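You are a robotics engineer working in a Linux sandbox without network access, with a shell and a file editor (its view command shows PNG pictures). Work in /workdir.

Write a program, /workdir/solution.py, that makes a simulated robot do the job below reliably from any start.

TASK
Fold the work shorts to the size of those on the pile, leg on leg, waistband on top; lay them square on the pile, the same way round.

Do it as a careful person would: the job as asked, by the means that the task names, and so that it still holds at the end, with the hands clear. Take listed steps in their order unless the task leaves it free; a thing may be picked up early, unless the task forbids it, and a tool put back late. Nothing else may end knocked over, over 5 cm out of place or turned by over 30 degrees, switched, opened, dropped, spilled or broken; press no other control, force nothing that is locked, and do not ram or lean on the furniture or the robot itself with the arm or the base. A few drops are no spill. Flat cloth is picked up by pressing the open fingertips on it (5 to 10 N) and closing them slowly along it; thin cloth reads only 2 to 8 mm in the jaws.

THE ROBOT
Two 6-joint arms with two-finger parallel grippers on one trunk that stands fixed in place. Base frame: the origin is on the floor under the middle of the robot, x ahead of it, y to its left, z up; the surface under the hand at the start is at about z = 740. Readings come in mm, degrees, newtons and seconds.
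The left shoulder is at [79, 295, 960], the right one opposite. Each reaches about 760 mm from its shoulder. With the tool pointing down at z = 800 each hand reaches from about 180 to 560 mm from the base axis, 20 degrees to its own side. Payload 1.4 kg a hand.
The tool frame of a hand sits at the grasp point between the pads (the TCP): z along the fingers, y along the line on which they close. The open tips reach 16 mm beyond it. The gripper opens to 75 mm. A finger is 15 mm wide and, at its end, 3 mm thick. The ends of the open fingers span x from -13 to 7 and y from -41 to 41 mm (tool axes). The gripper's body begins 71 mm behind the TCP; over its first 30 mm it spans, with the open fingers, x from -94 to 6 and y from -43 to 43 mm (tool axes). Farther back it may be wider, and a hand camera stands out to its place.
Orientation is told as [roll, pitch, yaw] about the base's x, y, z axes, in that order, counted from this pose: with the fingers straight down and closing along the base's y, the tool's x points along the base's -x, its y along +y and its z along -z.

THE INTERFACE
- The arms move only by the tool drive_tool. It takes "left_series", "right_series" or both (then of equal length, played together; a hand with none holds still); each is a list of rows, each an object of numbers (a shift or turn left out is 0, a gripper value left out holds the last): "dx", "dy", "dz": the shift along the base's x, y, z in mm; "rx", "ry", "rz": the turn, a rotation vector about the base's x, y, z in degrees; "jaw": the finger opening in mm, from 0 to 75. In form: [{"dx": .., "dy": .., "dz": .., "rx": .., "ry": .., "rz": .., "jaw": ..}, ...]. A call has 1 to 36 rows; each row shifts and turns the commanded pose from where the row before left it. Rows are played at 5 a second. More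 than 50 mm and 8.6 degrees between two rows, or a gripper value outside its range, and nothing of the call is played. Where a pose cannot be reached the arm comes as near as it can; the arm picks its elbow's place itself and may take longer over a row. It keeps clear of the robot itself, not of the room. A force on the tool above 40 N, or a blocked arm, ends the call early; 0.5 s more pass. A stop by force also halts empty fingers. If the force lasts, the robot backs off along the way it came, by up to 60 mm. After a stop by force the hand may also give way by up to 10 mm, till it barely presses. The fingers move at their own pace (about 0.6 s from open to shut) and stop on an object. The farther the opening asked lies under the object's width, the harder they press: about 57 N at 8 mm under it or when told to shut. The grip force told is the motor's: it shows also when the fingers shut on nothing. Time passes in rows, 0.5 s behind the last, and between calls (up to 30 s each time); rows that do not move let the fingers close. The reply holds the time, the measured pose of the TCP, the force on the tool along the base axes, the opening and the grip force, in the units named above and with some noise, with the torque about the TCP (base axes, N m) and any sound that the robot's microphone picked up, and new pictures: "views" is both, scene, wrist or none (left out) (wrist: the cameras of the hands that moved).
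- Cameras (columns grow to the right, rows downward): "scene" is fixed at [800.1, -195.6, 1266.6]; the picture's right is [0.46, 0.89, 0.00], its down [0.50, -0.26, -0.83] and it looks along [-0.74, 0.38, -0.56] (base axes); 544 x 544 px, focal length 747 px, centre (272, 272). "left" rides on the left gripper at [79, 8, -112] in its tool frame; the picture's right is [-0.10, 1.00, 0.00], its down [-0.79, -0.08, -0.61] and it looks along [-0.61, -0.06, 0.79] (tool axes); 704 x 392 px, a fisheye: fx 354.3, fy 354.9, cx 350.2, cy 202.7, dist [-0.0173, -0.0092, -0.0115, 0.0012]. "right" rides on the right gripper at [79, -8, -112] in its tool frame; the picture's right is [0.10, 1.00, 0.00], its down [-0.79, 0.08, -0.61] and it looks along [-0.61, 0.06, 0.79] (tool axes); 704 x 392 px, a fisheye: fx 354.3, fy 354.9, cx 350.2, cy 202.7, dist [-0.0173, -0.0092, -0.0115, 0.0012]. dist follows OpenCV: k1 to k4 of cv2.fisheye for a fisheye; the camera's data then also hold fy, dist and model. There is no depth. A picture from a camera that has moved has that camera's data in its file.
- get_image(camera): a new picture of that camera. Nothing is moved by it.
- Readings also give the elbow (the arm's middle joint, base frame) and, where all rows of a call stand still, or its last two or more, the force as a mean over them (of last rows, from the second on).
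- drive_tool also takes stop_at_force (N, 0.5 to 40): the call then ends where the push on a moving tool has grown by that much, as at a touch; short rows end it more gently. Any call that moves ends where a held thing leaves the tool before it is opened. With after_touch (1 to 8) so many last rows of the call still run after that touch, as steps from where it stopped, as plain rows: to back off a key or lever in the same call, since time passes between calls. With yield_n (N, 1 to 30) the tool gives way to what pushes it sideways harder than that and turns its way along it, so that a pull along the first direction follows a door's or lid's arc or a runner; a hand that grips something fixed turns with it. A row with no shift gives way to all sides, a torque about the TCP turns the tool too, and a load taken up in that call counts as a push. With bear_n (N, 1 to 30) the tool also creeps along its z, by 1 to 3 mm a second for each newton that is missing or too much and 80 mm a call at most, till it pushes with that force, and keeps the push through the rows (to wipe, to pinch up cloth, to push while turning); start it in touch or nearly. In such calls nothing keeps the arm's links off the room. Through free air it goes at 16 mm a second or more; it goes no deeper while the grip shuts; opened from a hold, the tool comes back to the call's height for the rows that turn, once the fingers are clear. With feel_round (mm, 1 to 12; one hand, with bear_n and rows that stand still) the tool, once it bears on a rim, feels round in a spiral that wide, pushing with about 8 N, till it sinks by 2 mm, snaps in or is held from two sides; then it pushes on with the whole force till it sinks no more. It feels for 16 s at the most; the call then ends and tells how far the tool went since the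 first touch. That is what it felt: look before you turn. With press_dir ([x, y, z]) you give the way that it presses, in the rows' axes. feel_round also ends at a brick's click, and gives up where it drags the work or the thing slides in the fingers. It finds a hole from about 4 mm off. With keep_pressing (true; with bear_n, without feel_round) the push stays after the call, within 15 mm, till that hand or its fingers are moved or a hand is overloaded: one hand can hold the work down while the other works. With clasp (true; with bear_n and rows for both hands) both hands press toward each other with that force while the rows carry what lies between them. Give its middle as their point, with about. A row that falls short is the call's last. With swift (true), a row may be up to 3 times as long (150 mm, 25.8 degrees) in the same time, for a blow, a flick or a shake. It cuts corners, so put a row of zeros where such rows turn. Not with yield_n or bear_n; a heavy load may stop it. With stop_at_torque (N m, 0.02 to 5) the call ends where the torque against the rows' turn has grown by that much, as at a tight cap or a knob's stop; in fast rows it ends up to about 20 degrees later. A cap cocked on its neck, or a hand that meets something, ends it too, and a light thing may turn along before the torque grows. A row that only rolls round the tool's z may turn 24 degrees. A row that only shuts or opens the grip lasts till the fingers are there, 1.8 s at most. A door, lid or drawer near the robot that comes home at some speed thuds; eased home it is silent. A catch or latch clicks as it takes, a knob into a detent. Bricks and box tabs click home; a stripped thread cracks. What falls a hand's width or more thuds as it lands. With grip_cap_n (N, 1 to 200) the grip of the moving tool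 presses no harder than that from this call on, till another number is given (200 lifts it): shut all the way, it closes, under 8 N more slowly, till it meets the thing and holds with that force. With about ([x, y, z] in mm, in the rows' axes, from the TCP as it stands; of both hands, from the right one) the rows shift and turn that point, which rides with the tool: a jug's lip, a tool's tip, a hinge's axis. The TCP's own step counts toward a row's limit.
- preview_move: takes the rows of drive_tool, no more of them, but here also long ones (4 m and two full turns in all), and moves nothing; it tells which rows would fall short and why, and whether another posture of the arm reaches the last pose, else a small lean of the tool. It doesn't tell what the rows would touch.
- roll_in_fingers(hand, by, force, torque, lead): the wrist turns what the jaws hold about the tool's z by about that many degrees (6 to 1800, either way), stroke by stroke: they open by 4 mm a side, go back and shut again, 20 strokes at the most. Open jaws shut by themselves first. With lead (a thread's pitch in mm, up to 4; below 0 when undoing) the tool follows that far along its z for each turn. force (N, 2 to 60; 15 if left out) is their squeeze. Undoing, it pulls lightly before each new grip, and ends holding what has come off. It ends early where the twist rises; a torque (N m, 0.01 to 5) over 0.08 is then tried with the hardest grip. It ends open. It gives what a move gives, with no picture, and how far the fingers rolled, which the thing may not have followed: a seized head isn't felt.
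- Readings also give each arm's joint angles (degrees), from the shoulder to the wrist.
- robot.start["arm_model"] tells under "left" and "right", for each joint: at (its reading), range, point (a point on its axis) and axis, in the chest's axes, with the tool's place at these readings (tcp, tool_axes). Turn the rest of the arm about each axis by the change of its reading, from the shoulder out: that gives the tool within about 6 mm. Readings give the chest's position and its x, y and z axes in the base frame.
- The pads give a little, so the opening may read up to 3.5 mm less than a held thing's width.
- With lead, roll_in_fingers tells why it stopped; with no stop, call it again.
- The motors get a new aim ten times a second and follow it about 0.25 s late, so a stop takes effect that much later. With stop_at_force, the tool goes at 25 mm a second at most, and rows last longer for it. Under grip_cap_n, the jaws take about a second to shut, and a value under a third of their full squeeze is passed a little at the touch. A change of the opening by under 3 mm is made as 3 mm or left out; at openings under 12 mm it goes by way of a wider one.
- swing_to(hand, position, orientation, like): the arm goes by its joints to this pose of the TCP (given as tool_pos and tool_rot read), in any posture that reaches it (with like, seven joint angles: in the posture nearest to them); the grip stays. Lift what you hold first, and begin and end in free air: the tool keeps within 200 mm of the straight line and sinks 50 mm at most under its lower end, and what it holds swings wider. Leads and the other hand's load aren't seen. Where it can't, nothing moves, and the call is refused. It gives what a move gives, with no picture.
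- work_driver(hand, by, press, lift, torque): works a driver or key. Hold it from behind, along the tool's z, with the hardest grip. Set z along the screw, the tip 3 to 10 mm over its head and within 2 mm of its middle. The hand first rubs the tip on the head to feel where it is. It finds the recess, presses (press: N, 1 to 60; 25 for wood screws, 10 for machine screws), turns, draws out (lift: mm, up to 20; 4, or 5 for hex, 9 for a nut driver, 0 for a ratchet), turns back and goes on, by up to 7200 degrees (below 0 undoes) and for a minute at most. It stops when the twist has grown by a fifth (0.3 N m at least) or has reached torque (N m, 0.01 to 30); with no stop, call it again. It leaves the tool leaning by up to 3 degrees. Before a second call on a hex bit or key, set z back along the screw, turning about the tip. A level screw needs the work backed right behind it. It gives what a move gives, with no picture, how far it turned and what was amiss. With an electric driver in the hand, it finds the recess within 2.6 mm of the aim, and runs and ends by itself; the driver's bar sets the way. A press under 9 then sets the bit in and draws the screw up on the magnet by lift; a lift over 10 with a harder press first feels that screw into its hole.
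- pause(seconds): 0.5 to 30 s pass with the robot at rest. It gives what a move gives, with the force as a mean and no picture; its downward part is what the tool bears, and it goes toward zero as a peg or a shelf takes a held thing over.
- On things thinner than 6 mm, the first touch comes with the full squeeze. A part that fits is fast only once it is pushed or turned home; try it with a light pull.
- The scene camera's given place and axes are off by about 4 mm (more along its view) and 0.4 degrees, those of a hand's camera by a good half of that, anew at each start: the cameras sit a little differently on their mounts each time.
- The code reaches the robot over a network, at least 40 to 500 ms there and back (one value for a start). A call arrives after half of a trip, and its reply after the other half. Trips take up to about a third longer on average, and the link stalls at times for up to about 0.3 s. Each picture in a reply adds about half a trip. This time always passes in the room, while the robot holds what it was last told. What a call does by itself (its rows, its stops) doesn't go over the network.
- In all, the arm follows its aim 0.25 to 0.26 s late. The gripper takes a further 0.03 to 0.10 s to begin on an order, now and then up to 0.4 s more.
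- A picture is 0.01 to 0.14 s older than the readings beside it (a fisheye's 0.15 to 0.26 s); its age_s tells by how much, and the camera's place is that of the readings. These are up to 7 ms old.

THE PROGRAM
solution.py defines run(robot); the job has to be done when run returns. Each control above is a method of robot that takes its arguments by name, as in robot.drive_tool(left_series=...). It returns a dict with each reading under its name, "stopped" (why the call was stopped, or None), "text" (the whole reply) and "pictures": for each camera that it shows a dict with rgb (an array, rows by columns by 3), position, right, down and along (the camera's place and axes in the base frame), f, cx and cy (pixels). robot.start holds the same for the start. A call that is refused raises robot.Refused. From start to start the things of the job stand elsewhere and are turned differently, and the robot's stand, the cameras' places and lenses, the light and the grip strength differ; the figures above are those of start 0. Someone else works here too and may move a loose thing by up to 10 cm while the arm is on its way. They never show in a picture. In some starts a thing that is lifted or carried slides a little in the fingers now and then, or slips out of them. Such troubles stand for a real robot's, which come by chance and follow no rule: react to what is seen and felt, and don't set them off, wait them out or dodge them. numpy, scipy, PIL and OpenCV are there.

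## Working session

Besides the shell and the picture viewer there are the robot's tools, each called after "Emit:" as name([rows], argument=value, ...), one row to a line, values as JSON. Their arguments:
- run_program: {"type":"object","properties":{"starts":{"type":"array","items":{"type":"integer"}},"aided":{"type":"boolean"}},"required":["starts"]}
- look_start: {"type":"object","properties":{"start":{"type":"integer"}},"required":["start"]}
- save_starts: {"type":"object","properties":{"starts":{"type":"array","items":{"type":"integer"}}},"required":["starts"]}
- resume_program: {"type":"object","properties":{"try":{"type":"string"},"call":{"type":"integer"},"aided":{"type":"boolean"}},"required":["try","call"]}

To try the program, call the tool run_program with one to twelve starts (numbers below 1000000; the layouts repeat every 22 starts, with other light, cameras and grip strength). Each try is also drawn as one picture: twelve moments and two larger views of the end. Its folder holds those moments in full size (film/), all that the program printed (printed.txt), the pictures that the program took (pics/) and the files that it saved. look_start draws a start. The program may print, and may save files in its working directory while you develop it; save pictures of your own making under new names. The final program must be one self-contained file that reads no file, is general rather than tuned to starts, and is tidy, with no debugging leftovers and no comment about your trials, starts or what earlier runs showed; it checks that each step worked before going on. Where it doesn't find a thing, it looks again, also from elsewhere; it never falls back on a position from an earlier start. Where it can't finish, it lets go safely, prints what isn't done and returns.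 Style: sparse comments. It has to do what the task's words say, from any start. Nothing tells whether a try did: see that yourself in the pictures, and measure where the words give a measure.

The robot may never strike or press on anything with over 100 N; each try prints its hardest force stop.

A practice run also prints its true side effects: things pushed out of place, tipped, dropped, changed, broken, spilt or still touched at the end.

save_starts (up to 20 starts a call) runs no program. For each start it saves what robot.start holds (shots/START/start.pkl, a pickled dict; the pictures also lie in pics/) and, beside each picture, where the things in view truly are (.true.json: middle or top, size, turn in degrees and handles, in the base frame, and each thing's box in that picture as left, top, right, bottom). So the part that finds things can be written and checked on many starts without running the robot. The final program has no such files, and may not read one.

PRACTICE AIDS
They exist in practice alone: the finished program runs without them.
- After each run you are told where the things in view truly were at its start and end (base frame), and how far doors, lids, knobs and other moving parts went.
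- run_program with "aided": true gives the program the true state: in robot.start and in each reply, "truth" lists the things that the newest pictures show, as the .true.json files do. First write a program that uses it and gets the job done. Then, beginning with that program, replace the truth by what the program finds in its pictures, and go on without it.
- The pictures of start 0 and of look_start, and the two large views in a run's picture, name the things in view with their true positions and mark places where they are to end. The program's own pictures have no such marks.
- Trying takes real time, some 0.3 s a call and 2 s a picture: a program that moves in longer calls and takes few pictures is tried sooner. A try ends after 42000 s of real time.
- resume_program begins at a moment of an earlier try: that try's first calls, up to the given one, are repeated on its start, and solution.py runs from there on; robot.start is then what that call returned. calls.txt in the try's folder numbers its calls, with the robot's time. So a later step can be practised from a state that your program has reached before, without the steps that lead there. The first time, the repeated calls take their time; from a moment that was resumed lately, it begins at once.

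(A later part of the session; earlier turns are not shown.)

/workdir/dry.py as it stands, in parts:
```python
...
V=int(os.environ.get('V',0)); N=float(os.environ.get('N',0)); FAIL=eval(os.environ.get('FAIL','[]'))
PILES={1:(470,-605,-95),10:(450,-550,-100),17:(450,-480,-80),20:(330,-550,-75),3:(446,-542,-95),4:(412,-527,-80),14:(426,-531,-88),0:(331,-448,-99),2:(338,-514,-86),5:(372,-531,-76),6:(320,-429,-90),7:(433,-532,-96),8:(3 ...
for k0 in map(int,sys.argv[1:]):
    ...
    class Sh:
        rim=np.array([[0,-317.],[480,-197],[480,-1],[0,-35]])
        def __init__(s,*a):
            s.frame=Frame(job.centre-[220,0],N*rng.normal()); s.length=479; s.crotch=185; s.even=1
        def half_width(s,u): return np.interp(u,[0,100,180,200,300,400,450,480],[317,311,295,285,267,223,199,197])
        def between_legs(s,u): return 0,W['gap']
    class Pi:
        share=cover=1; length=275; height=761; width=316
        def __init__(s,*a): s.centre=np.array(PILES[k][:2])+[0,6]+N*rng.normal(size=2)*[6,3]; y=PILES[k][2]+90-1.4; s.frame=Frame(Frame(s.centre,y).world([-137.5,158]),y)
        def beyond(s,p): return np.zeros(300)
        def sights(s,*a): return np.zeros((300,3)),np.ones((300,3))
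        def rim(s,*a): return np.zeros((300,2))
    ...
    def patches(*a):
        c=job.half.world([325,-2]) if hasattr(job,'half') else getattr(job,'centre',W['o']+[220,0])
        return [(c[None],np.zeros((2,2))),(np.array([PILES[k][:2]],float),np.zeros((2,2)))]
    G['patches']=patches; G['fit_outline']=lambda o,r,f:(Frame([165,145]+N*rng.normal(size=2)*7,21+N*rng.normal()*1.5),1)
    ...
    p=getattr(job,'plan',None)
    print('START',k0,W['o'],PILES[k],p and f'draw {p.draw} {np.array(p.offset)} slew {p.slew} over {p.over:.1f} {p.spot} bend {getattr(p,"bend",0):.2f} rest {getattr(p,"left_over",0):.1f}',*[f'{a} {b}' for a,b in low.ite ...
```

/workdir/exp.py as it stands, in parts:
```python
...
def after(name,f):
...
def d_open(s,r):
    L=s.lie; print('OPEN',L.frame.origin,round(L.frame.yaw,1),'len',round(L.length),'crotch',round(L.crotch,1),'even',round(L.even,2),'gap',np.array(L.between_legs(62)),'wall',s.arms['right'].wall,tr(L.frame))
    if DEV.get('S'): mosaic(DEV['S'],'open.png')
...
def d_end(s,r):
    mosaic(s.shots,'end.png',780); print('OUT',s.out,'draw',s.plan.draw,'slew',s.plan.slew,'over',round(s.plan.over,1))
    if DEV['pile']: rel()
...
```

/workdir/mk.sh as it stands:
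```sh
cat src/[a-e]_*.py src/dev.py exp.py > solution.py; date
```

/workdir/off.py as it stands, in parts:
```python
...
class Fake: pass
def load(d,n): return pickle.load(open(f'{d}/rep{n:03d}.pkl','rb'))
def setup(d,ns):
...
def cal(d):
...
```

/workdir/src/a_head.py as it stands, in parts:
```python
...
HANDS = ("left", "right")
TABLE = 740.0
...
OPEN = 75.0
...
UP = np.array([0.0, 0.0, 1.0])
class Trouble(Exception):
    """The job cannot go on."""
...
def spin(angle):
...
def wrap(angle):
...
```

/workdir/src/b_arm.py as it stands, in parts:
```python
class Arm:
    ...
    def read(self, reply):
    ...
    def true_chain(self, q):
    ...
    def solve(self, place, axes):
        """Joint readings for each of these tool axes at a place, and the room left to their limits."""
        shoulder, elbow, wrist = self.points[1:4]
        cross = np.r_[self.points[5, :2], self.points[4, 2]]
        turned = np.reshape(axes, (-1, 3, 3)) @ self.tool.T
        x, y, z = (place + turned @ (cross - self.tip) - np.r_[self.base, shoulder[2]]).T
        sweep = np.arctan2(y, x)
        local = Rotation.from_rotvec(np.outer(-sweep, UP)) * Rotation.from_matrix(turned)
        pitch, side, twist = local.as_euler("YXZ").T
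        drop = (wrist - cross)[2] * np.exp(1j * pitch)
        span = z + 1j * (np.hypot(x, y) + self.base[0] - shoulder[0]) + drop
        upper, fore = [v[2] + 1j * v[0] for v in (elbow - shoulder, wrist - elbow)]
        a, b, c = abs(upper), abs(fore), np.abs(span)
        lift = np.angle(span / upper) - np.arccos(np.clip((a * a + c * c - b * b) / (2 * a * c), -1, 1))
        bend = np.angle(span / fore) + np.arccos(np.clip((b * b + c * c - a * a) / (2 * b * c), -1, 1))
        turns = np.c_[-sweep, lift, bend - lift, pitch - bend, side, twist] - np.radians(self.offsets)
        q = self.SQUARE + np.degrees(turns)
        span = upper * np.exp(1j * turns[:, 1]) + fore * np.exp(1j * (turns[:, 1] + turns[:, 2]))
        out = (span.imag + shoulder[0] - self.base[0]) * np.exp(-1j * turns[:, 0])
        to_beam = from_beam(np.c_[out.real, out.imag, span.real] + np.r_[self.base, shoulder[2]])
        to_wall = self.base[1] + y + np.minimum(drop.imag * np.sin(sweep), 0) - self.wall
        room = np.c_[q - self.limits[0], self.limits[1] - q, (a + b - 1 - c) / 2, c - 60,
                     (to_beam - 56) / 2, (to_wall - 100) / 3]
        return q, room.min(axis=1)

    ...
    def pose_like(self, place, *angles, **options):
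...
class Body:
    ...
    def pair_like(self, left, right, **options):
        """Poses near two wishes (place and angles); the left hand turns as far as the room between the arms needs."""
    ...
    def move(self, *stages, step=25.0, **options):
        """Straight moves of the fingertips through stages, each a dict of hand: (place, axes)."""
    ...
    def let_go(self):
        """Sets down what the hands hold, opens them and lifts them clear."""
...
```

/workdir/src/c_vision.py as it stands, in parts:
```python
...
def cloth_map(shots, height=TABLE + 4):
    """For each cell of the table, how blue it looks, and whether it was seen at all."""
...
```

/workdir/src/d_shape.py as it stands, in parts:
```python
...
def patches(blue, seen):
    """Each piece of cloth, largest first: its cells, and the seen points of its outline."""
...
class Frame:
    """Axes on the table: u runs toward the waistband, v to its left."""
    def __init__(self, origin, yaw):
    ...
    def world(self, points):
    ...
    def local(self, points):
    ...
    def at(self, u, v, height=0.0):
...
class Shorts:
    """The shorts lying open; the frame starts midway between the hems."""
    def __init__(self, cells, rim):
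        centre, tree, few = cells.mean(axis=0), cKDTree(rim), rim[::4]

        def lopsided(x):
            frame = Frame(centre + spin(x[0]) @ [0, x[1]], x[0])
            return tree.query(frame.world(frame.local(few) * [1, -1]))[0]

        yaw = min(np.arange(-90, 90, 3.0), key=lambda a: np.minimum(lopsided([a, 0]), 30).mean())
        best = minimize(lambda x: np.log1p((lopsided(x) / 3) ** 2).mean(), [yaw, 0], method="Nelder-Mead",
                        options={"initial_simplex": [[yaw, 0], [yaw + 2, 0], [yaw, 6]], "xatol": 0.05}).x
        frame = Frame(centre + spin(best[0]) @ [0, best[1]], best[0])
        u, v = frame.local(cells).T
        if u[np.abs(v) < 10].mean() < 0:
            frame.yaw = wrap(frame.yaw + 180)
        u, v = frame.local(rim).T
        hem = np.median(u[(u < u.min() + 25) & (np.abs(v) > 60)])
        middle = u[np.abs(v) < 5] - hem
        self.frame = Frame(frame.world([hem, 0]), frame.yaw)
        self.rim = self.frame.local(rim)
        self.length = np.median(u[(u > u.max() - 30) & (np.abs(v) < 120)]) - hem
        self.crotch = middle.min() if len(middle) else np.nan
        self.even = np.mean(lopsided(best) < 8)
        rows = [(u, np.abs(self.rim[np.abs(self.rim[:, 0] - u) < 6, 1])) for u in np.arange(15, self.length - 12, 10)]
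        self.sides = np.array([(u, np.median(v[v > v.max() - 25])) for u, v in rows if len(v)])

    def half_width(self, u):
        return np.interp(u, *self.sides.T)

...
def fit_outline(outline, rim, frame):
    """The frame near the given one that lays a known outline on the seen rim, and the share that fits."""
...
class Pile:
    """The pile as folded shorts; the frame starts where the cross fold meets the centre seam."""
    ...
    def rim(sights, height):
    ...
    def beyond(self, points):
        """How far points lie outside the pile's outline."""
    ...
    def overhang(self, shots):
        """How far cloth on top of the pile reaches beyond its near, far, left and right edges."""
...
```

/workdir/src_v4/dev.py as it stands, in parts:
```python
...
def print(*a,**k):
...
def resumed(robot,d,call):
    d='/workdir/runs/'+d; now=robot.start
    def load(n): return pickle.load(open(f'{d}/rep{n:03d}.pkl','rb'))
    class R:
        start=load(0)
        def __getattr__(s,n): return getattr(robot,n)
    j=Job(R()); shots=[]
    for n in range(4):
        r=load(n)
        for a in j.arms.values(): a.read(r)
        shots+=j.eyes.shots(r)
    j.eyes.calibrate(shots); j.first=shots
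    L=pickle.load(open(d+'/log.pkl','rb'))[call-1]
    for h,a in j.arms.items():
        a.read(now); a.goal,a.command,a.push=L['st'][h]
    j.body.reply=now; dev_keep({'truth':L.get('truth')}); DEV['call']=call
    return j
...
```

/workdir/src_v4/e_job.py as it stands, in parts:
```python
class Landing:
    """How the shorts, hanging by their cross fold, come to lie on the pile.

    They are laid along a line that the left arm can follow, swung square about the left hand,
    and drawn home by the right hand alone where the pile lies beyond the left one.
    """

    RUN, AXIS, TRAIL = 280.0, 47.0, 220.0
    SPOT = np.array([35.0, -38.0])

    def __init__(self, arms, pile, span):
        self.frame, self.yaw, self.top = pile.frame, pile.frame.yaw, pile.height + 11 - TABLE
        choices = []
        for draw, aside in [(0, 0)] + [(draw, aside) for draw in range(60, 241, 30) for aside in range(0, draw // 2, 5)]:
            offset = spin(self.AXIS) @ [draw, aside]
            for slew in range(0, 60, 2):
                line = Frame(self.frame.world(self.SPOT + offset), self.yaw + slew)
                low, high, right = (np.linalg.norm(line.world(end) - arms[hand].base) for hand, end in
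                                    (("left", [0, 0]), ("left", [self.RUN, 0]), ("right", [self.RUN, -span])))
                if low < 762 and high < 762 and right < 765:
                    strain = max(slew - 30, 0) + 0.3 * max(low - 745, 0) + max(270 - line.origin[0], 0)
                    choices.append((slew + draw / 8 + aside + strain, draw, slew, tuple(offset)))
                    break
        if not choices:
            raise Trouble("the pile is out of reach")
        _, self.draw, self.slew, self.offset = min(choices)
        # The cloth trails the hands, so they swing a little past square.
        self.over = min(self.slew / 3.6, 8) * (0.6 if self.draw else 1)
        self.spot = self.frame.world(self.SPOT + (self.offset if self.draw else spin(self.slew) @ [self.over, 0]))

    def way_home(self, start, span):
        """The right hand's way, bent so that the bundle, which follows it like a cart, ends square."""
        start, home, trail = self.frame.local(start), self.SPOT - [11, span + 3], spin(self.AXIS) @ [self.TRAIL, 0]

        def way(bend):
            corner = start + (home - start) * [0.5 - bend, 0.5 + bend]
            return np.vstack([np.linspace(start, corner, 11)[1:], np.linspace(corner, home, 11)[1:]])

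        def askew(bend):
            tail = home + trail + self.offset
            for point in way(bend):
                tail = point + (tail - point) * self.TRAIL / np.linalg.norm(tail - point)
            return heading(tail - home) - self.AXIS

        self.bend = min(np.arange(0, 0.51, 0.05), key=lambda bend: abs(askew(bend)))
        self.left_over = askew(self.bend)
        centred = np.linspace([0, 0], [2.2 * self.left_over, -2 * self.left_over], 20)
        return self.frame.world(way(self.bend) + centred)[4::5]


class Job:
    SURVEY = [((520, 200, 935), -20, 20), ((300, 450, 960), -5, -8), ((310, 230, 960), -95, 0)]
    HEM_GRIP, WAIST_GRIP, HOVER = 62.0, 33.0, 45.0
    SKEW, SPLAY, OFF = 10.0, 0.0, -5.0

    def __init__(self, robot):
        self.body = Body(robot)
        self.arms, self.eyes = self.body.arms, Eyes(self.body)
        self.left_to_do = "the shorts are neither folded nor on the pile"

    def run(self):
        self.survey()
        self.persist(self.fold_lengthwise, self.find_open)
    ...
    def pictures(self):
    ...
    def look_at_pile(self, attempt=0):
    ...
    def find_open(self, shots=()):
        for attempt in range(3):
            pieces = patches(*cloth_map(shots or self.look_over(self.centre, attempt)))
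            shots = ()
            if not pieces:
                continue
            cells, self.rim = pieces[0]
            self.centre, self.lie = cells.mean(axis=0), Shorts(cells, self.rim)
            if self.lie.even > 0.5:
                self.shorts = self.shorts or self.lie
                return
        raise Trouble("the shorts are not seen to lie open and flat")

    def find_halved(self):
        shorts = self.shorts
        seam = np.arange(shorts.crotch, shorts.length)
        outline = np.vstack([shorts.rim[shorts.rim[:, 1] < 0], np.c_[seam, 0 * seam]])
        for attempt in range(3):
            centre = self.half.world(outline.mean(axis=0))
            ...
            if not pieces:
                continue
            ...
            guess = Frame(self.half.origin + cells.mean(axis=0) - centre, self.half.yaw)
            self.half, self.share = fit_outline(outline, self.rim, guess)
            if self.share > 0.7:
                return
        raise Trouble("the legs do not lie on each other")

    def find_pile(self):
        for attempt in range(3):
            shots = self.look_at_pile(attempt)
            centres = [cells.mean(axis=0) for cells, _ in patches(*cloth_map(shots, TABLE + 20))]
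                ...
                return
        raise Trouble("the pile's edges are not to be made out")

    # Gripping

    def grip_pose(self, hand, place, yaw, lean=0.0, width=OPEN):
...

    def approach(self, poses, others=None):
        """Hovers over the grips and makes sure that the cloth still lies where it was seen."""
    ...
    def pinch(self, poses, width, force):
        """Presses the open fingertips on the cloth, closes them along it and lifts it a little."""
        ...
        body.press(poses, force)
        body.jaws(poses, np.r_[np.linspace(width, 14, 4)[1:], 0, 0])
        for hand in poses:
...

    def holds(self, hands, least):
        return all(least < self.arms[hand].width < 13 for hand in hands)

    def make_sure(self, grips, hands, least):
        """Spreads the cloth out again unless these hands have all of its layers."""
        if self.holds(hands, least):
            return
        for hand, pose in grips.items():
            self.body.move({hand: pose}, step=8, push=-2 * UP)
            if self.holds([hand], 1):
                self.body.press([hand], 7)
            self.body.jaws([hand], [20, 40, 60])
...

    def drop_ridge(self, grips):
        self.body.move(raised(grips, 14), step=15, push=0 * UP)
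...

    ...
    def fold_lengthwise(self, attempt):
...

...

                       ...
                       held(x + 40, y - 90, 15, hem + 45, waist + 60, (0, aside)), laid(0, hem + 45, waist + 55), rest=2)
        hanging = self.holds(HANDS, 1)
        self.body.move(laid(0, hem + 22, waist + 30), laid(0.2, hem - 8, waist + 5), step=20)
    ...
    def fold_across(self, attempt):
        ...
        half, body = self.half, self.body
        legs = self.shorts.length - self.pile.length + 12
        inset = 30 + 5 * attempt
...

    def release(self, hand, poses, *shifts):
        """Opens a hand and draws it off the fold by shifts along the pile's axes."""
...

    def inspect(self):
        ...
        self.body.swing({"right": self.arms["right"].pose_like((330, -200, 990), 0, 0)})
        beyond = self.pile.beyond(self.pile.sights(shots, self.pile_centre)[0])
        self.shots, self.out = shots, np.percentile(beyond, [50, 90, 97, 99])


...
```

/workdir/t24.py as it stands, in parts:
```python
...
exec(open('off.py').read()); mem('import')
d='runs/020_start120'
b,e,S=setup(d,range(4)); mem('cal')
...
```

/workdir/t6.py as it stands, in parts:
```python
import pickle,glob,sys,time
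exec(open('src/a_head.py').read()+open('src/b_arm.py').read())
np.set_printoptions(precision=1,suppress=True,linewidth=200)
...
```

```bash
cd /workdir && python3 - <<'E'
J='src/e_job.py'
s=open(J).read()
def sub(a,b):
    global s
    assert a in s,a; s=s.replace(a,b,1)
i=s.index('    def __init__(self, arms, pile, span):'); j=s.index('    def way_home')
s=s[:i]+'''    def __init__(self, body, pile, span, lengths):
        self.body, self.frame, self.span = body, pile.frame, span
        self.top = pile.height + 11 - TABLE
        for _, draw, slew, offset in sorted(self.choices())[:12]:
            try:
                self.plan(draw, slew, np.array(offset), *lengths)
                return
            except Trouble:
                continue
        raise Trouble("the pile is out of reach")

    def choices(self):
        """Ways within the arms' length, as cost, length of the draw, turn of the line and its offset."""
        left, right = (self.body.arms[hand].base for hand in HANDS)
        for draw in [0, *range(60, 241, 30)]:
            for aside in range(0, max(draw // 2, 1), 5):
                offset = spin(self.AXIS) @ [draw, aside]
                for slew in range(0, 60, 2):
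                    line = Frame(self.frame.world(self.SPOT + offset), self.frame.yaw + slew)
                    ends = line.world([[0, 0], [self.RUN, 0], [self.RUN, -self.span]])
                    reach = np.linalg.norm(ends - [left, left, right], axis=1)
                    if reach.max() < 762:
                        strain = max(slew - 30, 0) + 0.3 * max(reach[0] - 745, 0) + max(270 - line.origin[0], 0)
                        yield slew + draw / 8 + aside + strain, draw, slew, tuple(offset)
                        break

    def plan(self, draw, slew, offset, waist, legs):
        yaw, low = self.frame.yaw, self.top + self.LOW
        # The cloth trails the hands, so they swing a little past square.
        over = min(slew / 3.6, 8) * (0.6 if draw else 1)
        spot = self.frame.world(self.SPOT + (offset if draw else spin(slew) @ [over, 0]))
        profile = [(self.RUN, waist - 2), (self.RUN, waist - 42), (250, waist - 72), (210, legs - 44), (165, legs - 66),
                   (120, legs - 94), (70, 80), (30, 45), (0, self.LOW)]
        self.laying = [across(self.body, Frame(spot + spin(yaw + slew) @ [run, 0], yaw + slew), self.span, self.top + rise)
                       for run, rise in profile]
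        angles = [*np.linspace(slew, -over, 5)[1:], *([] if draw else [0])]
        self.squaring = [across(self.body, Frame(spot, yaw + angle), self.span, low) for angle in angles]
        self.draw, self.slew, self.offset = draw, slew, offset

'''+s[j:]
sub('''class Landing:''','''def across(body, line, span, rise, roll=35):
    """Poses of both hands on the cross fold, the left one at the line's origin."""
    return body.pair_like((line.at(0, 0, rise), line.yaw - 90, 46, roll), (line.at(0, -span, rise), line.yaw - 90, 0, roll),
                          width=35, costs=(1.5, 1.5, 0.3))


class Landing:''')
sub("RUN, AXIS, TRAIL = 280.0, 47.0, 220.0","RUN, LOW, AXIS, TRAIL = 280.0, 27.0, 47.0, 220.0")
sub("def way_home(self, start, span):","def way_home(self, start):")
sub('''        start, home, trail = self.frame.local(start), self.SPOT - [11, span + 3], spin(self.AXIS) @ [self.TRAIL, 0]
''','''        if not self.draw:
            return []
        start, home = self.frame.local(start), self.SPOT - [11, self.span + 3]
''')
sub("tail = home + trail + self.offset","tail = home + spin(self.AXIS) @ [self.TRAIL, 0] + self.offset")
sub('''        self.bend = min(np.arange(0, 0.51, 0.05), key=lambda bend: abs(askew(bend)))
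        self.left_over = askew(self.bend)
        centred = np.linspace([0, 0], [2.2 * self.left_over, -2 * self.left_over], 20)
        return self.frame.world(way(self.bend) + centred)[4::5]
''','''        best = min(np.arange(0, 0.51, 0.05), key=lambda bend: abs(askew(bend)))
        centred = way(best) + np.linspace([0, 0], [2.2, -2], 20) * askew(best)
        return [self.frame.at(u, v, self.top + self.LOW) for u, v in centred[4::5]]
''')
sub("    SKEW, SPLAY, OFF = 10.0, 0.0, -5.0\n","    SKEW, OFF = 10.0, -5.0\n")
sub('''            if self.lie.even > 0.5:
''','''            if self.lie.flat:
''')
sub('''            self.half, self.share = fit_outline(outline, self.rim, guess)
            if self.share > 0.7:
                return
''','''            self.half, self.share = fit_outline(outline, self.rim, guess)
            if self.share > 0.7:
                u, v = self.half.local(self.rim).T
                self.ends = np.percentile(u[np.abs(v + 110) < 50], [20, 80])
                return
''')
i=s.index('            shots = self.look_at_pile(attempt)'); j=s.index('        raise Trouble("the pile\'s edges')
s=s[:i]+'''            self.pile = Pile(self.shorts, self.look_at_pile(attempt), self.pile_centre)
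            self.pile_centre = self.pile.centre
            if self.pile.found:
                return
'''+s[j:]
sub('''    # Gripping
''','''    def pile_moved(self):
        """Takes up the pile's new place if the last pictures show it elsewhere."""
        shots = [shot for shot in self.pictures() if shot.arm is self.arms["right"]]
        seen = Pile(self.shorts, shots, self.pile_centre, self.pile)
        corners = [[0, 0], [self.pile.length, -self.pile.width]]
        if not seen.found or np.abs(seen.frame.world(corners) - self.pile.frame.world(corners)).max() < 16:
            return False
        self.pile, self.pile_centre = seen, seen.centre
        return True

    # Gripping
''')
sub('''    def holds(self, hands, least):
        return all(least < self.arms[hand].width < 13 for hand in hands)

''','')
sub("        if self.holds(hands, least):\n","        if all(self.arms[hand].holds(least) for hand in hands):\n")
sub("            if self.holds([hand], 1):\n","            if self.arms[hand].holds():\n")
sub('''    def drop_ridge(self''','''    def carry(self, *stages, **options):
        self.body.move(*stages, **options)
        for hand in stages[-1]:
            if not self.arms[hand].holds():
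                raise Trouble(f"the cloth slipped from the {hand} hand")

    def drop_ridge(self''')
sub("hanging = self.holds(HANDS, 1)","hanging = all(arm.holds() for arm in self.arms.values())")
i=s.index('        legs = self.shorts.length - self.pile.length + 12'); j=s.index('    def release(self')
s=s[:i]+'''        waist = self.pile.length - 12
        legs = self.shorts.length - waist
        fold, inset = self.ends.mean() + (legs - waist) / 2, 30 + 5 * attempt
        outer = inset + 5 - self.shorts.half_width(legs)
        poses = {"left": self.grip_pose("left", half.at(fold, -inset, 4), half.yaw - 90, 46),
                 "right": self.grip_pose("right", half.at(fold - self.SKEW, outer, 4), half.yaw - 90)}
        self.approach(poses)
        grips = self.pinch(poses, OPEN, 9 + 2 * attempt)
        self.make_sure(grips, HANDS, 4)

        place = grips["left"][0][:2]
        span = np.linalg.norm(place - grips["right"][0][:2]) - 1
        self.carry(across(body, Frame(place, half.yaw), span, 150, 5),
                   across(body, Frame(place + [20, -20], half.yaw), span, waist + 30, 20), step=20, views="wrist", rest=1)
        self.pile_moved()
        landing = self.plan = Landing(body, self.pile, span, (waist, legs))
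        self.carry(landing.laying[0], rest=2)
        self.left_to_do = "the folded shorts do not lie square on the pile"
        body.move(*landing.laying[1:-3], step=20)
        body.move(*landing.laying[-3:], step=20, push=0.4 * UP)
        body.move(*landing.squaring, step=12)
        ends = landing.squaring[-1]
        self.release("left", ends, [-12, 45, 18], [0, 90, 110])
        for point in landing.way_home(ends["right"][0]):
            pull = point - ends["right"][0]
            ends = {"right": self.arms["right"].pose_like(point, self.pile.frame.yaw - 90, 0, 35, width=35, costs=(1, 1, 0.5))}
            self.carry(ends, step=12, push=pull / np.linalg.norm(pull) + 0.4 * UP)
        self.release("right", ends, [-35, 0, 22], [-35, 20, 110])

'''+s[j:]
i=s.index('        beyond = self.pile.beyond(')
s=s[:i]+'''        overhang = self.out = self.pile.overhang(shots)
        self.shots = shots
        if overhang is None:
            raise Trouble("the pile is not to be seen")
        if overhang.max() > 25:
            raise Trouble(f"they reach {overhang.max():.0f} mm beyond its edge")


def run(robot):
    job = Job(robot)
    try:
        job.run()
        print("The shorts are folded and lie on the pile.")
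    except (Trouble, robot.Refused) as trouble:
        print(f"Not done: {job.left_to_do} ({trouble}).")
        job.body.let_go()
'''
sub("np.r_[np.linspace(width, 14, 4)[1:], 0, 0]","np.r_[np.linspace(width, 0, 5)[1:], 0]")
open(J,'w').write(s)

D='src/d_shape.py'
s=open(D).read()
sub('''        centre, tree, few = cells.mean(axis=0), cKDTree(rim), rim[::4]

''','''        self.flat = False
        if len(rim) < 500:
            return
        frame, even = self.mirror_line(cells.mean(axis=0), rim)
        u, v = frame.local(cells).T
        if u[np.abs(v) < 10].sum() < 0:
            frame.yaw = wrap(frame.yaw + 180)
        u, v = frame.local(rim).T
        hems, waist = u[(u < u.min() + 25) & (np.abs(v) > 60)], u[(u > u.max() - 30) & (np.abs(v) < 120)]
        middle = u[np.abs(v) < 5]
        if even < 0.5 or not (len(hems) and len(waist) and len(middle)):
            return
        hem = np.median(hems)
        self.flat, self.frame = True, Frame(frame.world([hem, 0]), frame.yaw)
        self.rim, self.length, self.crotch = self.frame.local(rim), np.median(waist) - hem, middle.min() - hem
        rows = [(u, np.abs(self.rim[np.abs(self.rim[:, 0] - u) < 6, 1])) for u in np.arange(15, self.length - 12, 10)]
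        self.sides = np.array([(u, np.median(v[v > v.max() - 25])) for u, v in rows if len(v)])

    @staticmethod
    def mirror_line(centre, rim):
        """The line about which the rim is most alike, and the share of it that has a mirror image."""
        tree, few = cKDTree(rim), rim[::4]

''')
i=s.index('        frame = Frame(centre + spin(best[0])'); j=s.index('    def half_width')
s=s[:i]+'''        return Frame(centre + spin(best[0]) @ [0, best[1]], best[0]), np.mean(lopsided(best) < 8)

'''+s[j:]
open(D,'w').write(s)

s=open('dry.py').read()
s=s.replace("1:(470,-605,-95)","1:(464,-594,-81)").replace("17:(450,-480,-80),20:(330,-550,-75)","17:(410,-508,-93),20:(405,-562,-92)")
s=s.replace("s.even=1","s.flat=1").replace("share=cover=1;","found=1; overhang=lambda s,x:np.zeros(4);").replace("def __init__(s,*a): s.centre=","def __init__(s,*a):\n            if len(a)>3: s.found=0\n            s.centre=")
s=s.replace("over {p.over:.1f} {p.spot} bend {getattr(p,\"bend\",0):.2f} rest {getattr(p,\"left_over\",0):.1f}","")
s=s.replace("        return [(c[None],np.zeros((2,2)))","        return [(c[None],Frame([165,145],21).world([[0,-110]]*3+[[479,-110]]*3))")
open('dry.py','w').write(s)
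E
python3 - <<'E'
import os; os.chdir('/workdir')
exec(open('off.py').read())
b,e,S=setup('runs/020_start120',range(4)); P=patches(*cloth_map(S)); sh=Shorts(*P[0]); print(sh.flat,sh.frame.origin,sh.length,sh.crotch); p=Pile(sh,S,P[1][0].mean(0)); print(p.centre,p.frame.yaw,p.share,p.cover)
E
time python3 dry.py $(seq 0 21)
```

```text
True [192.4 -20. ] 477.212820350613 181.5551086323512
[ 431.7 -544.3] -13.691769928419035 0.8657024793388429 1.0
TROUBLE the right hand cannot reach [ 387. -679.  771.]
START 0 [190.  80.] (331, -448, -99) None wall (-70, 'approach:912/close_legs:990')
START 1 [240. -70.] (464, -594, -81) draw 150 [102. 110.] slew 32  gap (-66, 'release:1092/fold_across:1085') wall (-9, 'fold_lengthwise:1047/persist:804')
START 2 [190. -20.] (338, -514, -86) draw 60 [41. 44.] slew 10  gap (-70, 'release:1092/fold_across:1085') clear (-65, 'release:1092/fold_across:1085') wall (-60, 'fold_lengthwise:1047/persist:804')
START 3 [190. -20.] (446, -542, -95) draw 60 [41. 44.] slew 42  gap (-74, 'carry:948/fold_across:1084') clear (-5, 'release:1092/fold_across:1085') wall (-60, 'fold_lengthwise:1047/persist:804')
START 4 [190. -20.] (412, -527, -80) draw 0 [0. 0.] slew 20  gap (-59, 'fold_across:1078/persist:804') wall (-60, 'fold_lengthwise:1047/persist:804')
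START 5 [190. -20.] (372, -531, -76) draw 60 [41. 44.] slew 6  gap (-66, 'carry:948/fold_across:1084') clear (-49, 'release:1092/fold_across:1085') wall (-59, 'fold_lengthwise:1047/persist:804')
TROUBLE the right hand cannot reach [ 387. -679.  771.]
START 6 [190.  80.] (320, -429, -90) None wall (-70, 'approach:912/close_legs:990')
START 7 [190. -20.] (433, -532, -96) draw 0 [0. 0.] slew 40  gap (-71, 'release:1092/fold_across:1085') clear (-4, 'release:1092/fold_across:1085') wall (-59, 'fold_lengthwise:1047/persist:804')
START 8 [190. -20.] (372, -511, -86) draw 60 [41. 44.] slew 14  gap (-71, 'carry:948/fold_across:1084') clear (-41, 'release:1092/fold_across:1085') wall (-59, 'fold_lengthwise:1047/persist:804')
START 9 [240. -70.] (437, -601, -93) draw 120 [ 64. 105.] slew 42  gap (-71, 'carry:948/fold_across:1084') clear (-11, 'release:1092/fold_across:1085') wall (-9, 'fold_lengthwise:1047/persist:804')
START 10 [190. -20.] (450, -550, -100) draw 60 [37. 47.] slew 50  gap (-71, 'carry:948/fold_across:1084') clear (-11, 'release:1092/fold_across:1085') wall (-59, 'fold_lengthwise:1047/persist:804')
START 11 [190. -70.] (457, -582, -79) draw 150 [102. 110.] slew 26  gap (-53, 'fold_across:1076/persist:804') wall (-10, 'fold_lengthwise:1047/persist:804')
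TROUBLE the right hand cannot reach [ 387. -679.  771.]
START 12 [190.  80.] (361, -455, -94) None wall (-70, 'approach:912/close_legs:990')
START 13 [190. -20.] (429, -529, -85) draw 0 [0. 0.] slew 26  gap (-63, 'release:1092/fold_across:1085') wall (-59, 'fold_lengthwise:1047/persist:804')
START 14 [190. -20.] (426, -531, -88) draw 0 [0. 0.] slew 30  gap (-61, 'fold_across:1078/persist:804') wall (-59, 'fold_lengthwise:1047/persist:804')
START 15 [190. -20.] (315, -536, -96) draw 60 [41. 44.] slew 24  gap (-72, 'carry:948/fold_across:1084') clear (-107, 'release:1092/fold_across:1085') wall (-59, 'fold_lengthwise:1047/persist:804')
START 16 [190. -20.] (318, -520, -86) draw 90 [61. 66.] slew 8  gap (-73, 'carry:948/fold_across:1084') clear (-88, 'release:1092/fold_across:1085') wall (-59, 'fold_lengthwise:1047/persist:804')
TROUBLE the right hand cannot reach [ 415. -691.  772.]
START 17 [240.  30.] (410, -508, -93) None wall (-31, 'approach:912/close_legs:990')
START 18 [190. -70.] (374, -576, -91) draw 60 [37. 47.] slew 30  gap (-73, 'release:1092/fold_across:1085') clear (-49, 'release:1092/fold_across:1085') wall (-10, 'fold_lengthwise:1047/persist:804')
START 19 [190. -20.] (350, -551, -106) draw 0 [0. 0.] slew 42  gap (-73, 'fold_across:1078/persist:804') clear (-89, 'release:1092/fold_across:1085') wall (-60, 'fold_lengthwise:1047/persist:804')
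START 20 [190. -20.] (405, -562, -92) draw 60 [37. 47.] slew 34  gap (-76, 'carry:948/fold_across:1084') clear (-47, 'release:1092/fold_across:1085') wall (-59, 'fold_lengthwise:1047/persist:804')
START 21 [190. -20.] (396, -558, -82) draw 60 [41. 44.] slew 22  gap (-79, 'release:1092/fold_across:1085') clear (-52, 'release:1092/fold_across:1085') wall (-59, 'fold_lengthwise:1047/persist:804')
real	3m12.752s
user	3m8.441s
sys	0m4.472s
```

```bash
cd /workdir && python3 - <<'E'
B='src/b_arm.py'; s=open(B).read()
s=s.replace('''        turns = np.c_[-sweep, lift, bend - lift, pitch - bend, side, twist] - np.radians(self.offsets)
        q = self.SQUARE + np.degrees(turns)
''','''        senses = self.axes.sum(axis=1).round()
        turns = np.c_[sweep, lift, bend - lift, pitch - bend, side, twist] - senses * np.radians(self.offsets)
        q = self.SQUARE + senses * np.degrees(turns)
''').replace("np.exp(-1j * turns[:, 0])","np.exp(1j * turns[:, 0])")
open(B,'w').write(s)
exec(open('off.py').read())
r=Fake(); r.start=load('runs/020_start120',0); b=Body(r)
for a in b.arms.values():
    a.offsets=np.random.normal(size=6)*2; q=np.array([30,40,70,20,60,30.]); print(a.solve(*a.true_chain(q)[:2]),a.axes.sum(1))
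E
sed -i 's/10:(450,-550,-100)/10:(431,-549,-102)/' dry.py; (python3 dry.py $(seq 0 10) > tmp/d1.txt & python3 dry.py $(seq 11 21) > tmp/d2.txt; wait); cat tmp/d1.txt tmp/d2.txt
```

```text
(array([[30., 40., 70., 20., 60., 30.]]), array([28.9])) [-1.  1.  1.  1.  1.  1.]
(array([[30., 40., 70., 20., 60., 30.]]), array([30.3])) [ 1.  1.  1.  1. -1. -1.]
START 0 [190.  80.] (331, -448, -99) draw 60 [41. 44.] slew 14 
START 1 [240. -70.] (464, -594, -81) draw 150 [102. 110.] slew 32 
START 2 [190. -20.] (338, -514, -86) draw 60 [41. 44.] slew 10 
START 3 [190. -20.] (446, -542, -95) draw 60 [41. 44.] slew 42 
START 4 [190. -20.] (412, -527, -80) draw 0 [0. 0.] slew 20 
START 5 [190. -20.] (372, -531, -76) draw 60 [41. 44.] slew 6 
START 6 [190.  80.] (320, -429, -90) draw 90 [61. 66.] slew 0 
START 7 [190. -20.] (433, -532, -96) draw 0 [0. 0.] slew 40 
START 8 [190. -20.] (372, -511, -86) draw 60 [41. 44.] slew 14 
START 9 [240. -70.] (437, -601, -93) draw 120 [ 64. 105.] slew 42 
START 10 [190. -20.] (431, -549, -102) draw 60 [37. 47.] slew 50 
START 11 [190. -70.] (457, -582, -79) draw 150 [102. 110.] slew 26 
START 12 [190.  80.] (361, -455, -94) draw 0 [0. 0.] slew 14 
START 13 [190. -20.] (429, -529, -85) draw 0 [0. 0.] slew 26 
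START 14 [190. -20.] (426, -531, -88) draw 0 [0. 0.] slew 30 
START 15 [190. -20.] (315, -536, -96) draw 60 [41. 44.] slew 24 
START 16 [190. -20.] (318, -520, -86) draw 90 [61. 66.] slew 8 
START 17 [240.  30.] (410, -508, -93) draw 0 [0. 0.] slew 28 
START 18 [190. -70.] (374, -576, -91) draw 60 [37. 47.] slew 30 
START 19 [190. -20.] (350, -551, -106) draw 0 [0. 0.] slew 42 
START 20 [190. -20.] (405, -562, -92) draw 60 [37. 47.] slew 34 
START 21 [190. -20.] (396, -558, -82) draw 60 [41. 44.] slew 22 
```

```bash
cd /workdir && sed -i "s/^VAR=.*/VAR={}/; s/'even',round(L.even,2),//; s/,'over',round(s.plan.over,1))/,'off',s.plan.offset)/" exp.py && cat >> exp.py <<'E'
after('pile_moved',lambda s,r:print('MOVED',r))
E
sh mk.sh; python3 -c "import solution"
```

```text
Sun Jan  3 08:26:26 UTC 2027
```

Emit:
run_program(starts=[142,146,135,133,137,132,149,141,144,147,148,150], aided=true)

```text
start 142: the program ran to its end; ended at 192 s after 64 calls; force stops 0; side effects: none; picture: runs/021_start142/film.png
truly, at the start (base frame, mm): work shorts middle [428.0, -20.0, 743.0], its own corners (two of the hem, then the upper outer ends) [[190.0, 297.0, 747.0], [190.0, -337.0, 746.0], [670.0, -218.0, 747.0], [669.0, 175.0, 751.0]], the middle of its top edge [670.0, -20.0, 742.0], 100% lying open; folded work shorts middle [422.0, -550.0, 764.0], turned -102.0 degrees; folded work shorts middle [429.0, -545.0, 748.0], turned -105.0 degrees
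truly, at the end (base frame, mm): work shorts middle [416.0, -511.0, 781.0], its own corners (two of the hem, then the upper outer ends) [[474.0, -686.0, 772.0], [416.0, -705.0, 773.0], [546.0, -598.0, 791.0], [531.0, -586.0, 773.0]], the middle of its top edge [585.0, -412.0, 781.0], 32% lying open; folded work shorts middle [422.0, -550.0, 764.0], turned -102.0 degrees; folded work shorts middle [429.0, -545.0, 748.0], turned -105.0 degrees

start 146: the program ran to its end; ended at 186 s after 62 calls; force stops 0; side effects: none; picture: runs/021_start146/film.png
truly, at the start (base frame, mm): work shorts middle [428.0, -20.0, 743.0], its own corners (two of the hem, then the upper outer ends) [[190.0, 297.0, 747.0], [190.0, -337.0, 746.0], [670.0, -218.0, 747.0], [669.0, 175.0, 751.0]], the middle of its top edge [670.0, -20.0, 742.0], 100% lying open; folded work shorts middle [426.0, -531.0, 764.0], turned -88.0 degrees; folded work shorts middle [431.0, -525.0, 748.0], turned -91.0 degrees
truly, at the end (base frame, mm): work shorts middle [411.0, -509.0, 782.0], its own corners (two of the hem, then the upper outer ends) [[488.0, -686.0, 777.0], [475.0, -675.0, 773.0], [554.0, -558.0, 791.0], [557.0, -560.0, 774.0]], the middle of its top edge [556.0, -380.0, 776.0], 31% lying open; folded work shorts middle [426.0, -531.0, 764.0], turned -88.0 degrees; folded work shorts middle [431.0, -525.0, 748.0], turned -91.0 degrees

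start 135: the program ran to its end; ended at 196 s after 67 calls; force stops 0; side effects: none; picture: runs/021_start135/film.png
truly, at the start (base frame, mm): work shorts middle [428.0, -20.0, 743.0], its own corners (two of the hem, then the upper outer ends) [[190.0, 297.0, 747.0], [190.0, -337.0, 746.0], [670.0, -218.0, 747.0], [669.0, 175.0, 751.0]], the middle of its top edge [670.0, -20.0, 742.0], 100% lying open; folded work shorts middle [446.0, -542.0, 764.0], turned -95.0 degrees; folded work shorts middle [452.0, -537.0, 748.0], turned -98.0 degrees
truly, at the end (base frame, mm): work shorts middle [436.0, -509.0, 781.0], its own corners (two of the hem, then the upper outer ends) [[513.0, -685.0, 780.0], [497.0, -687.0, 773.0], [582.0, -566.0, 796.0], [578.0, -568.0, 776.0]], the middle of its top edge [588.0, -386.0, 781.0], 31% lying open; folded work shorts middle [446.0, -542.0, 764.0], turned -95.0 degrees; folded work shorts middle [452.0, -537.0, 748.0], turned -98.0 degrees

start 133: the program ran to its end; ended at 248 s after 81 calls; force stops 0; side effects: none; picture: runs/021_start133/film.png
truly, at the start (base frame, mm): work shorts middle [478.0, -70.0, 743.0], its own corners (two of the hem, then the upper outer ends) [[240.0, 247.0, 747.0], [240.0, -387.0, 746.0], [720.0, -268.0, 747.0], [719.0, 125.0, 751.0]], the middle of its top edge [720.0, -70.0, 742.0], 100% lying open
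truly, at the end (base frame, mm): work shorts middle [446.0, -570.0, 782.0], its own corners (two of the hem, then the upper outer ends) [[544.0, -729.0, 790.0], [537.0, -736.0, 773.0], [597.0, -607.0, 788.0], [594.0, -597.0, 774.0]], the middle of its top edge [571.0, -416.0, 782.0], 30% lying open

start 137: the program ran to its end; ended at 209 s after 67 calls; force stops 0; side effects: none; picture: runs/021_start137/film.png
truly, at the start (base frame, mm): work shorts middle [428.0, -20.0, 743.0], its own corners (two of the hem, then the upper outer ends) [[190.0, 297.0, 747.0], [190.0, -337.0, 746.0], [670.0, -218.0, 747.0], [669.0, 175.0, 751.0]], the middle of its top edge [670.0, -20.0, 742.0], 100% lying open; folded work shorts middle [372.0, -531.0, 764.0], turned -76.0 degrees; folded work shorts middle [376.0, -524.0, 748.0], turned -78.0 degrees
truly, at the end (base frame, mm): work shorts middle [358.0, -509.0, 781.0], its own corners (two of the hem, then the upper outer ends) [[465.0, -672.0, 784.0], [455.0, -667.0, 773.0], [512.0, -520.0, 794.0], [516.0, -518.0, 774.0]], the middle of its top edge [470.0, -341.0, 776.0], 32% lying open; folded work shorts middle [372.0, -532.0, 764.0], turned -76.0 degrees; folded work shorts middle [376.0, -524.0, 748.0], turned -78.0 degrees

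start 132: the program ran to its end; ended at 175 s after 63 calls; force stops 0; side effects: none; picture: runs/021_start132/film.png
truly, at the start (base frame, mm): work shorts middle [428.0, 80.0, 743.0], its own corners (two of the hem, then the upper outer ends) [[190.0, 397.0, 747.0], [190.0, -237.0, 746.0], [670.0, -118.0, 747.0], [669.0, 275.0, 751.0]], the middle of its top edge [670.0, 80.0, 742.0], 100% lying open; folded work shorts middle [331.0, -448.0, 764.0], turned -99.0 degrees; folded work shorts middle [337.0, -443.0, 748.0], turned -102.0 degrees
truly, at the end (base frame, mm): work shorts middle [324.0, -421.0, 781.0], its own corners (two of the hem, then the upper outer ends) [[381.0, -599.0, 781.0], [344.0, -609.0, 773.0], [467.0, -500.0, 792.0], [453.0, -490.0, 775.0]], the middle of its top edge [490.0, -312.0, 778.0], 32% lying open; folded work shorts middle [331.0, -448.0, 764.0], turned -99.0 degrees; folded work shorts middle [337.0, -443.0, 748.0], turned -102.0 degrees

start 149: the program ran to its end; ended at 254 s after 77 calls; force stops 0; side effects: none; picture: runs/021_start149/film.png
truly, at the start (base frame, mm): work shorts middle [478.0, 30.0, 743.0], its own corners (two of the hem, then the upper outer ends) [[240.0, 347.0, 747.0], [240.0, -287.0, 746.0], [720.0, -168.0, 747.0], [719.0, 225.0, 751.0]], the middle of its top edge [720.0, 30.0, 742.0], 100% lying open; folded work shorts middle [411.0, -508.0, 764.0], turned -92.0 degrees
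truly, at the end (base frame, mm): work shorts middle [399.0, -478.0, 781.0], its own corners (two of the hem, then the upper outer ends) [[443.0, -667.0, 779.0], [410.0, -681.0, 771.0], [543.0, -538.0, 794.0], [543.0, -531.0, 776.0]], the middle of its top edge [555.0, -352.0, 781.0], 32% lying open; folded work shorts middle [411.0, -508.0, 764.0], turned -92.0 degrees; folded work shorts middle [416.0, -502.0, 748.0], turned -95.0 degrees

start 141: the program ran to its end; ended at 237 s after 81 calls; force stops 0; side effects: none; picture: runs/021_start141/film.png
truly, at the start (base frame, mm): work shorts middle [478.0, -70.0, 743.0], its own corners (two of the hem, then the upper outer ends) [[240.0, 247.0, 747.0], [240.0, -387.0, 746.0], [720.0, -268.0, 747.0], [719.0, 125.0, 751.0]], the middle of its top edge [720.0, -70.0, 742.0], 100% lying open; folded work shorts middle [437.0, -601.0, 764.0], turned -93.0 degrees
truly, at the end (base frame, mm): work shorts middle [423.0, -569.0, 781.0], its own corners (two of the hem, then the upper outer ends) [[522.0, -729.0, 769.0], [483.0, -753.0, 773.0], [572.0, -609.0, 791.0], [565.0, -615.0, 778.0]], the middle of its top edge [556.0, -429.0, 777.0], 31% lying open

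start 144: the program ran to its end; ended at 229 s after 83 calls; force stops 0; side effects: none; picture: runs/021_start144/film.png
truly, at the start (base frame, mm): work shorts middle [428.0, 80.0, 743.0], its own corners (two of the hem, then the upper outer ends) [[190.0, 397.0, 747.0], [190.0, -237.0, 746.0], [670.0, -118.0, 747.0], [669.0, 275.0, 751.0]], the middle of its top edge [670.0, 80.0, 742.0], 100% lying open; folded work shorts middle [361.0, -455.0, 764.0], turned -94.0 degrees
truly, at the end (base frame, mm): work shorts middle [343.0, -445.0, 781.0], its own corners (two of the hem, then the upper outer ends) [[407.0, -624.0, 774.0], [377.0, -632.0, 756.0], [492.0, -495.0, 797.0], [488.0, -493.0, 775.0]], the middle of its top edge [491.0, -313.0, 775.0], 32% lying open; folded work shorts middle [359.0, -455.0, 764.0], turned -93.0 degrees; folded work shorts middle [367.0, -449.0, 748.0], turned -96.0 degrees

start 147: the program ran to its end; ended at 190 s after 67 calls; force stops 0; side effects: none; picture: runs/021_start147/film.png
truly, at the start (base frame, mm): work shorts middle [428.0, -20.0, 743.0], its own corners (two of the hem, then the upper outer ends) [[190.0, 297.0, 747.0], [190.0, -337.0, 746.0], [670.0, -218.0, 747.0], [669.0, 175.0, 751.0]], the middle of its top edge [670.0, -20.0, 742.0], 100% lying open; folded work shorts middle [315.0, -536.0, 764.0], turned -96.0 degrees; folded work shorts middle [321.0, -530.0, 748.0], turned -99.0 degrees
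truly, at the end (base frame, mm): work shorts middle [289.0, -521.0, 781.0], its own corners (two of the hem, then the upper outer ends) [[355.0, -696.0, 773.0], [328.0, -705.0, 767.0], [436.0, -585.0, 794.0], [427.0, -586.0, 777.0]], the middle of its top edge [450.0, -407.0, 784.0], 31% lying open; folded work shorts middle [315.0, -536.0, 764.0], turned -96.0 degrees; folded work shorts middle [321.0, -531.0, 748.0], turned -99.0 degrees

start 148: the program ran to its end; ended at 199 s after 67 calls; force stops 0; side effects: none; picture: runs/021_start148/film.png
truly, at the start (base frame, mm): work shorts middle [428.0, -20.0, 743.0], its own corners (two of the hem, then the upper outer ends) [[190.0, 297.0, 747.0], [190.0, -337.0, 746.0], [670.0, -218.0, 747.0], [669.0, 175.0, 751.0]], the middle of its top edge [670.0, -20.0, 742.0], 100% lying open
truly, at the end (base frame, mm): work shorts middle [296.0, -502.0, 781.0], its own corners (two of the hem, then the upper outer ends) [[386.0, -663.0, 777.0], [363.0, -685.0, 768.0], [454.0, -548.0, 793.0], [450.0, -526.0, 775.0]], the middle of its top edge [438.0, -363.0, 792.0], 32% lying open; folded work shorts middle [318.0, -520.0, 764.0], turned -86.0 degrees; folded work shorts middle [323.0, -513.0, 748.0], turned -89.0 degrees

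start 150: the program ran to its end; ended at 230 s after 80 calls; force stops 0; side effects: none; picture: runs/021_start150/film.png
truly, at the start (base frame, mm): work shorts middle [428.0, -70.0, 743.0], its own corners (two of the hem, then the upper outer ends) [[190.0, 247.0, 747.0], [190.0, -387.0, 746.0], [670.0, -268.0, 747.0], [669.0, 125.0, 751.0]], the middle of its top edge [670.0, -70.0, 742.0], 100% lying open; folded work shorts middle [374.0, -576.0, 764.0], turned -91.0 degrees; folded work shorts middle [380.0, -570.0, 748.0], turned -94.0 degrees
truly, at the end (base frame, mm): work shorts middle [350.0, -555.0, 781.0], its own corners (two of the hem, then the upper outer ends) [[440.0, -723.0, 781.0], [399.0, -746.0, 771.0], [501.0, -601.0, 795.0], [491.0, -604.0, 777.0]], the middle of its top edge [495.0, -421.0, 781.0], 31% lying open; folded work shorts middle [374.0, -577.0, 764.0], turned -91.0 degrees; folded work shorts middle [379.0, -571.0, 748.0], turned -94.0 degrees
```

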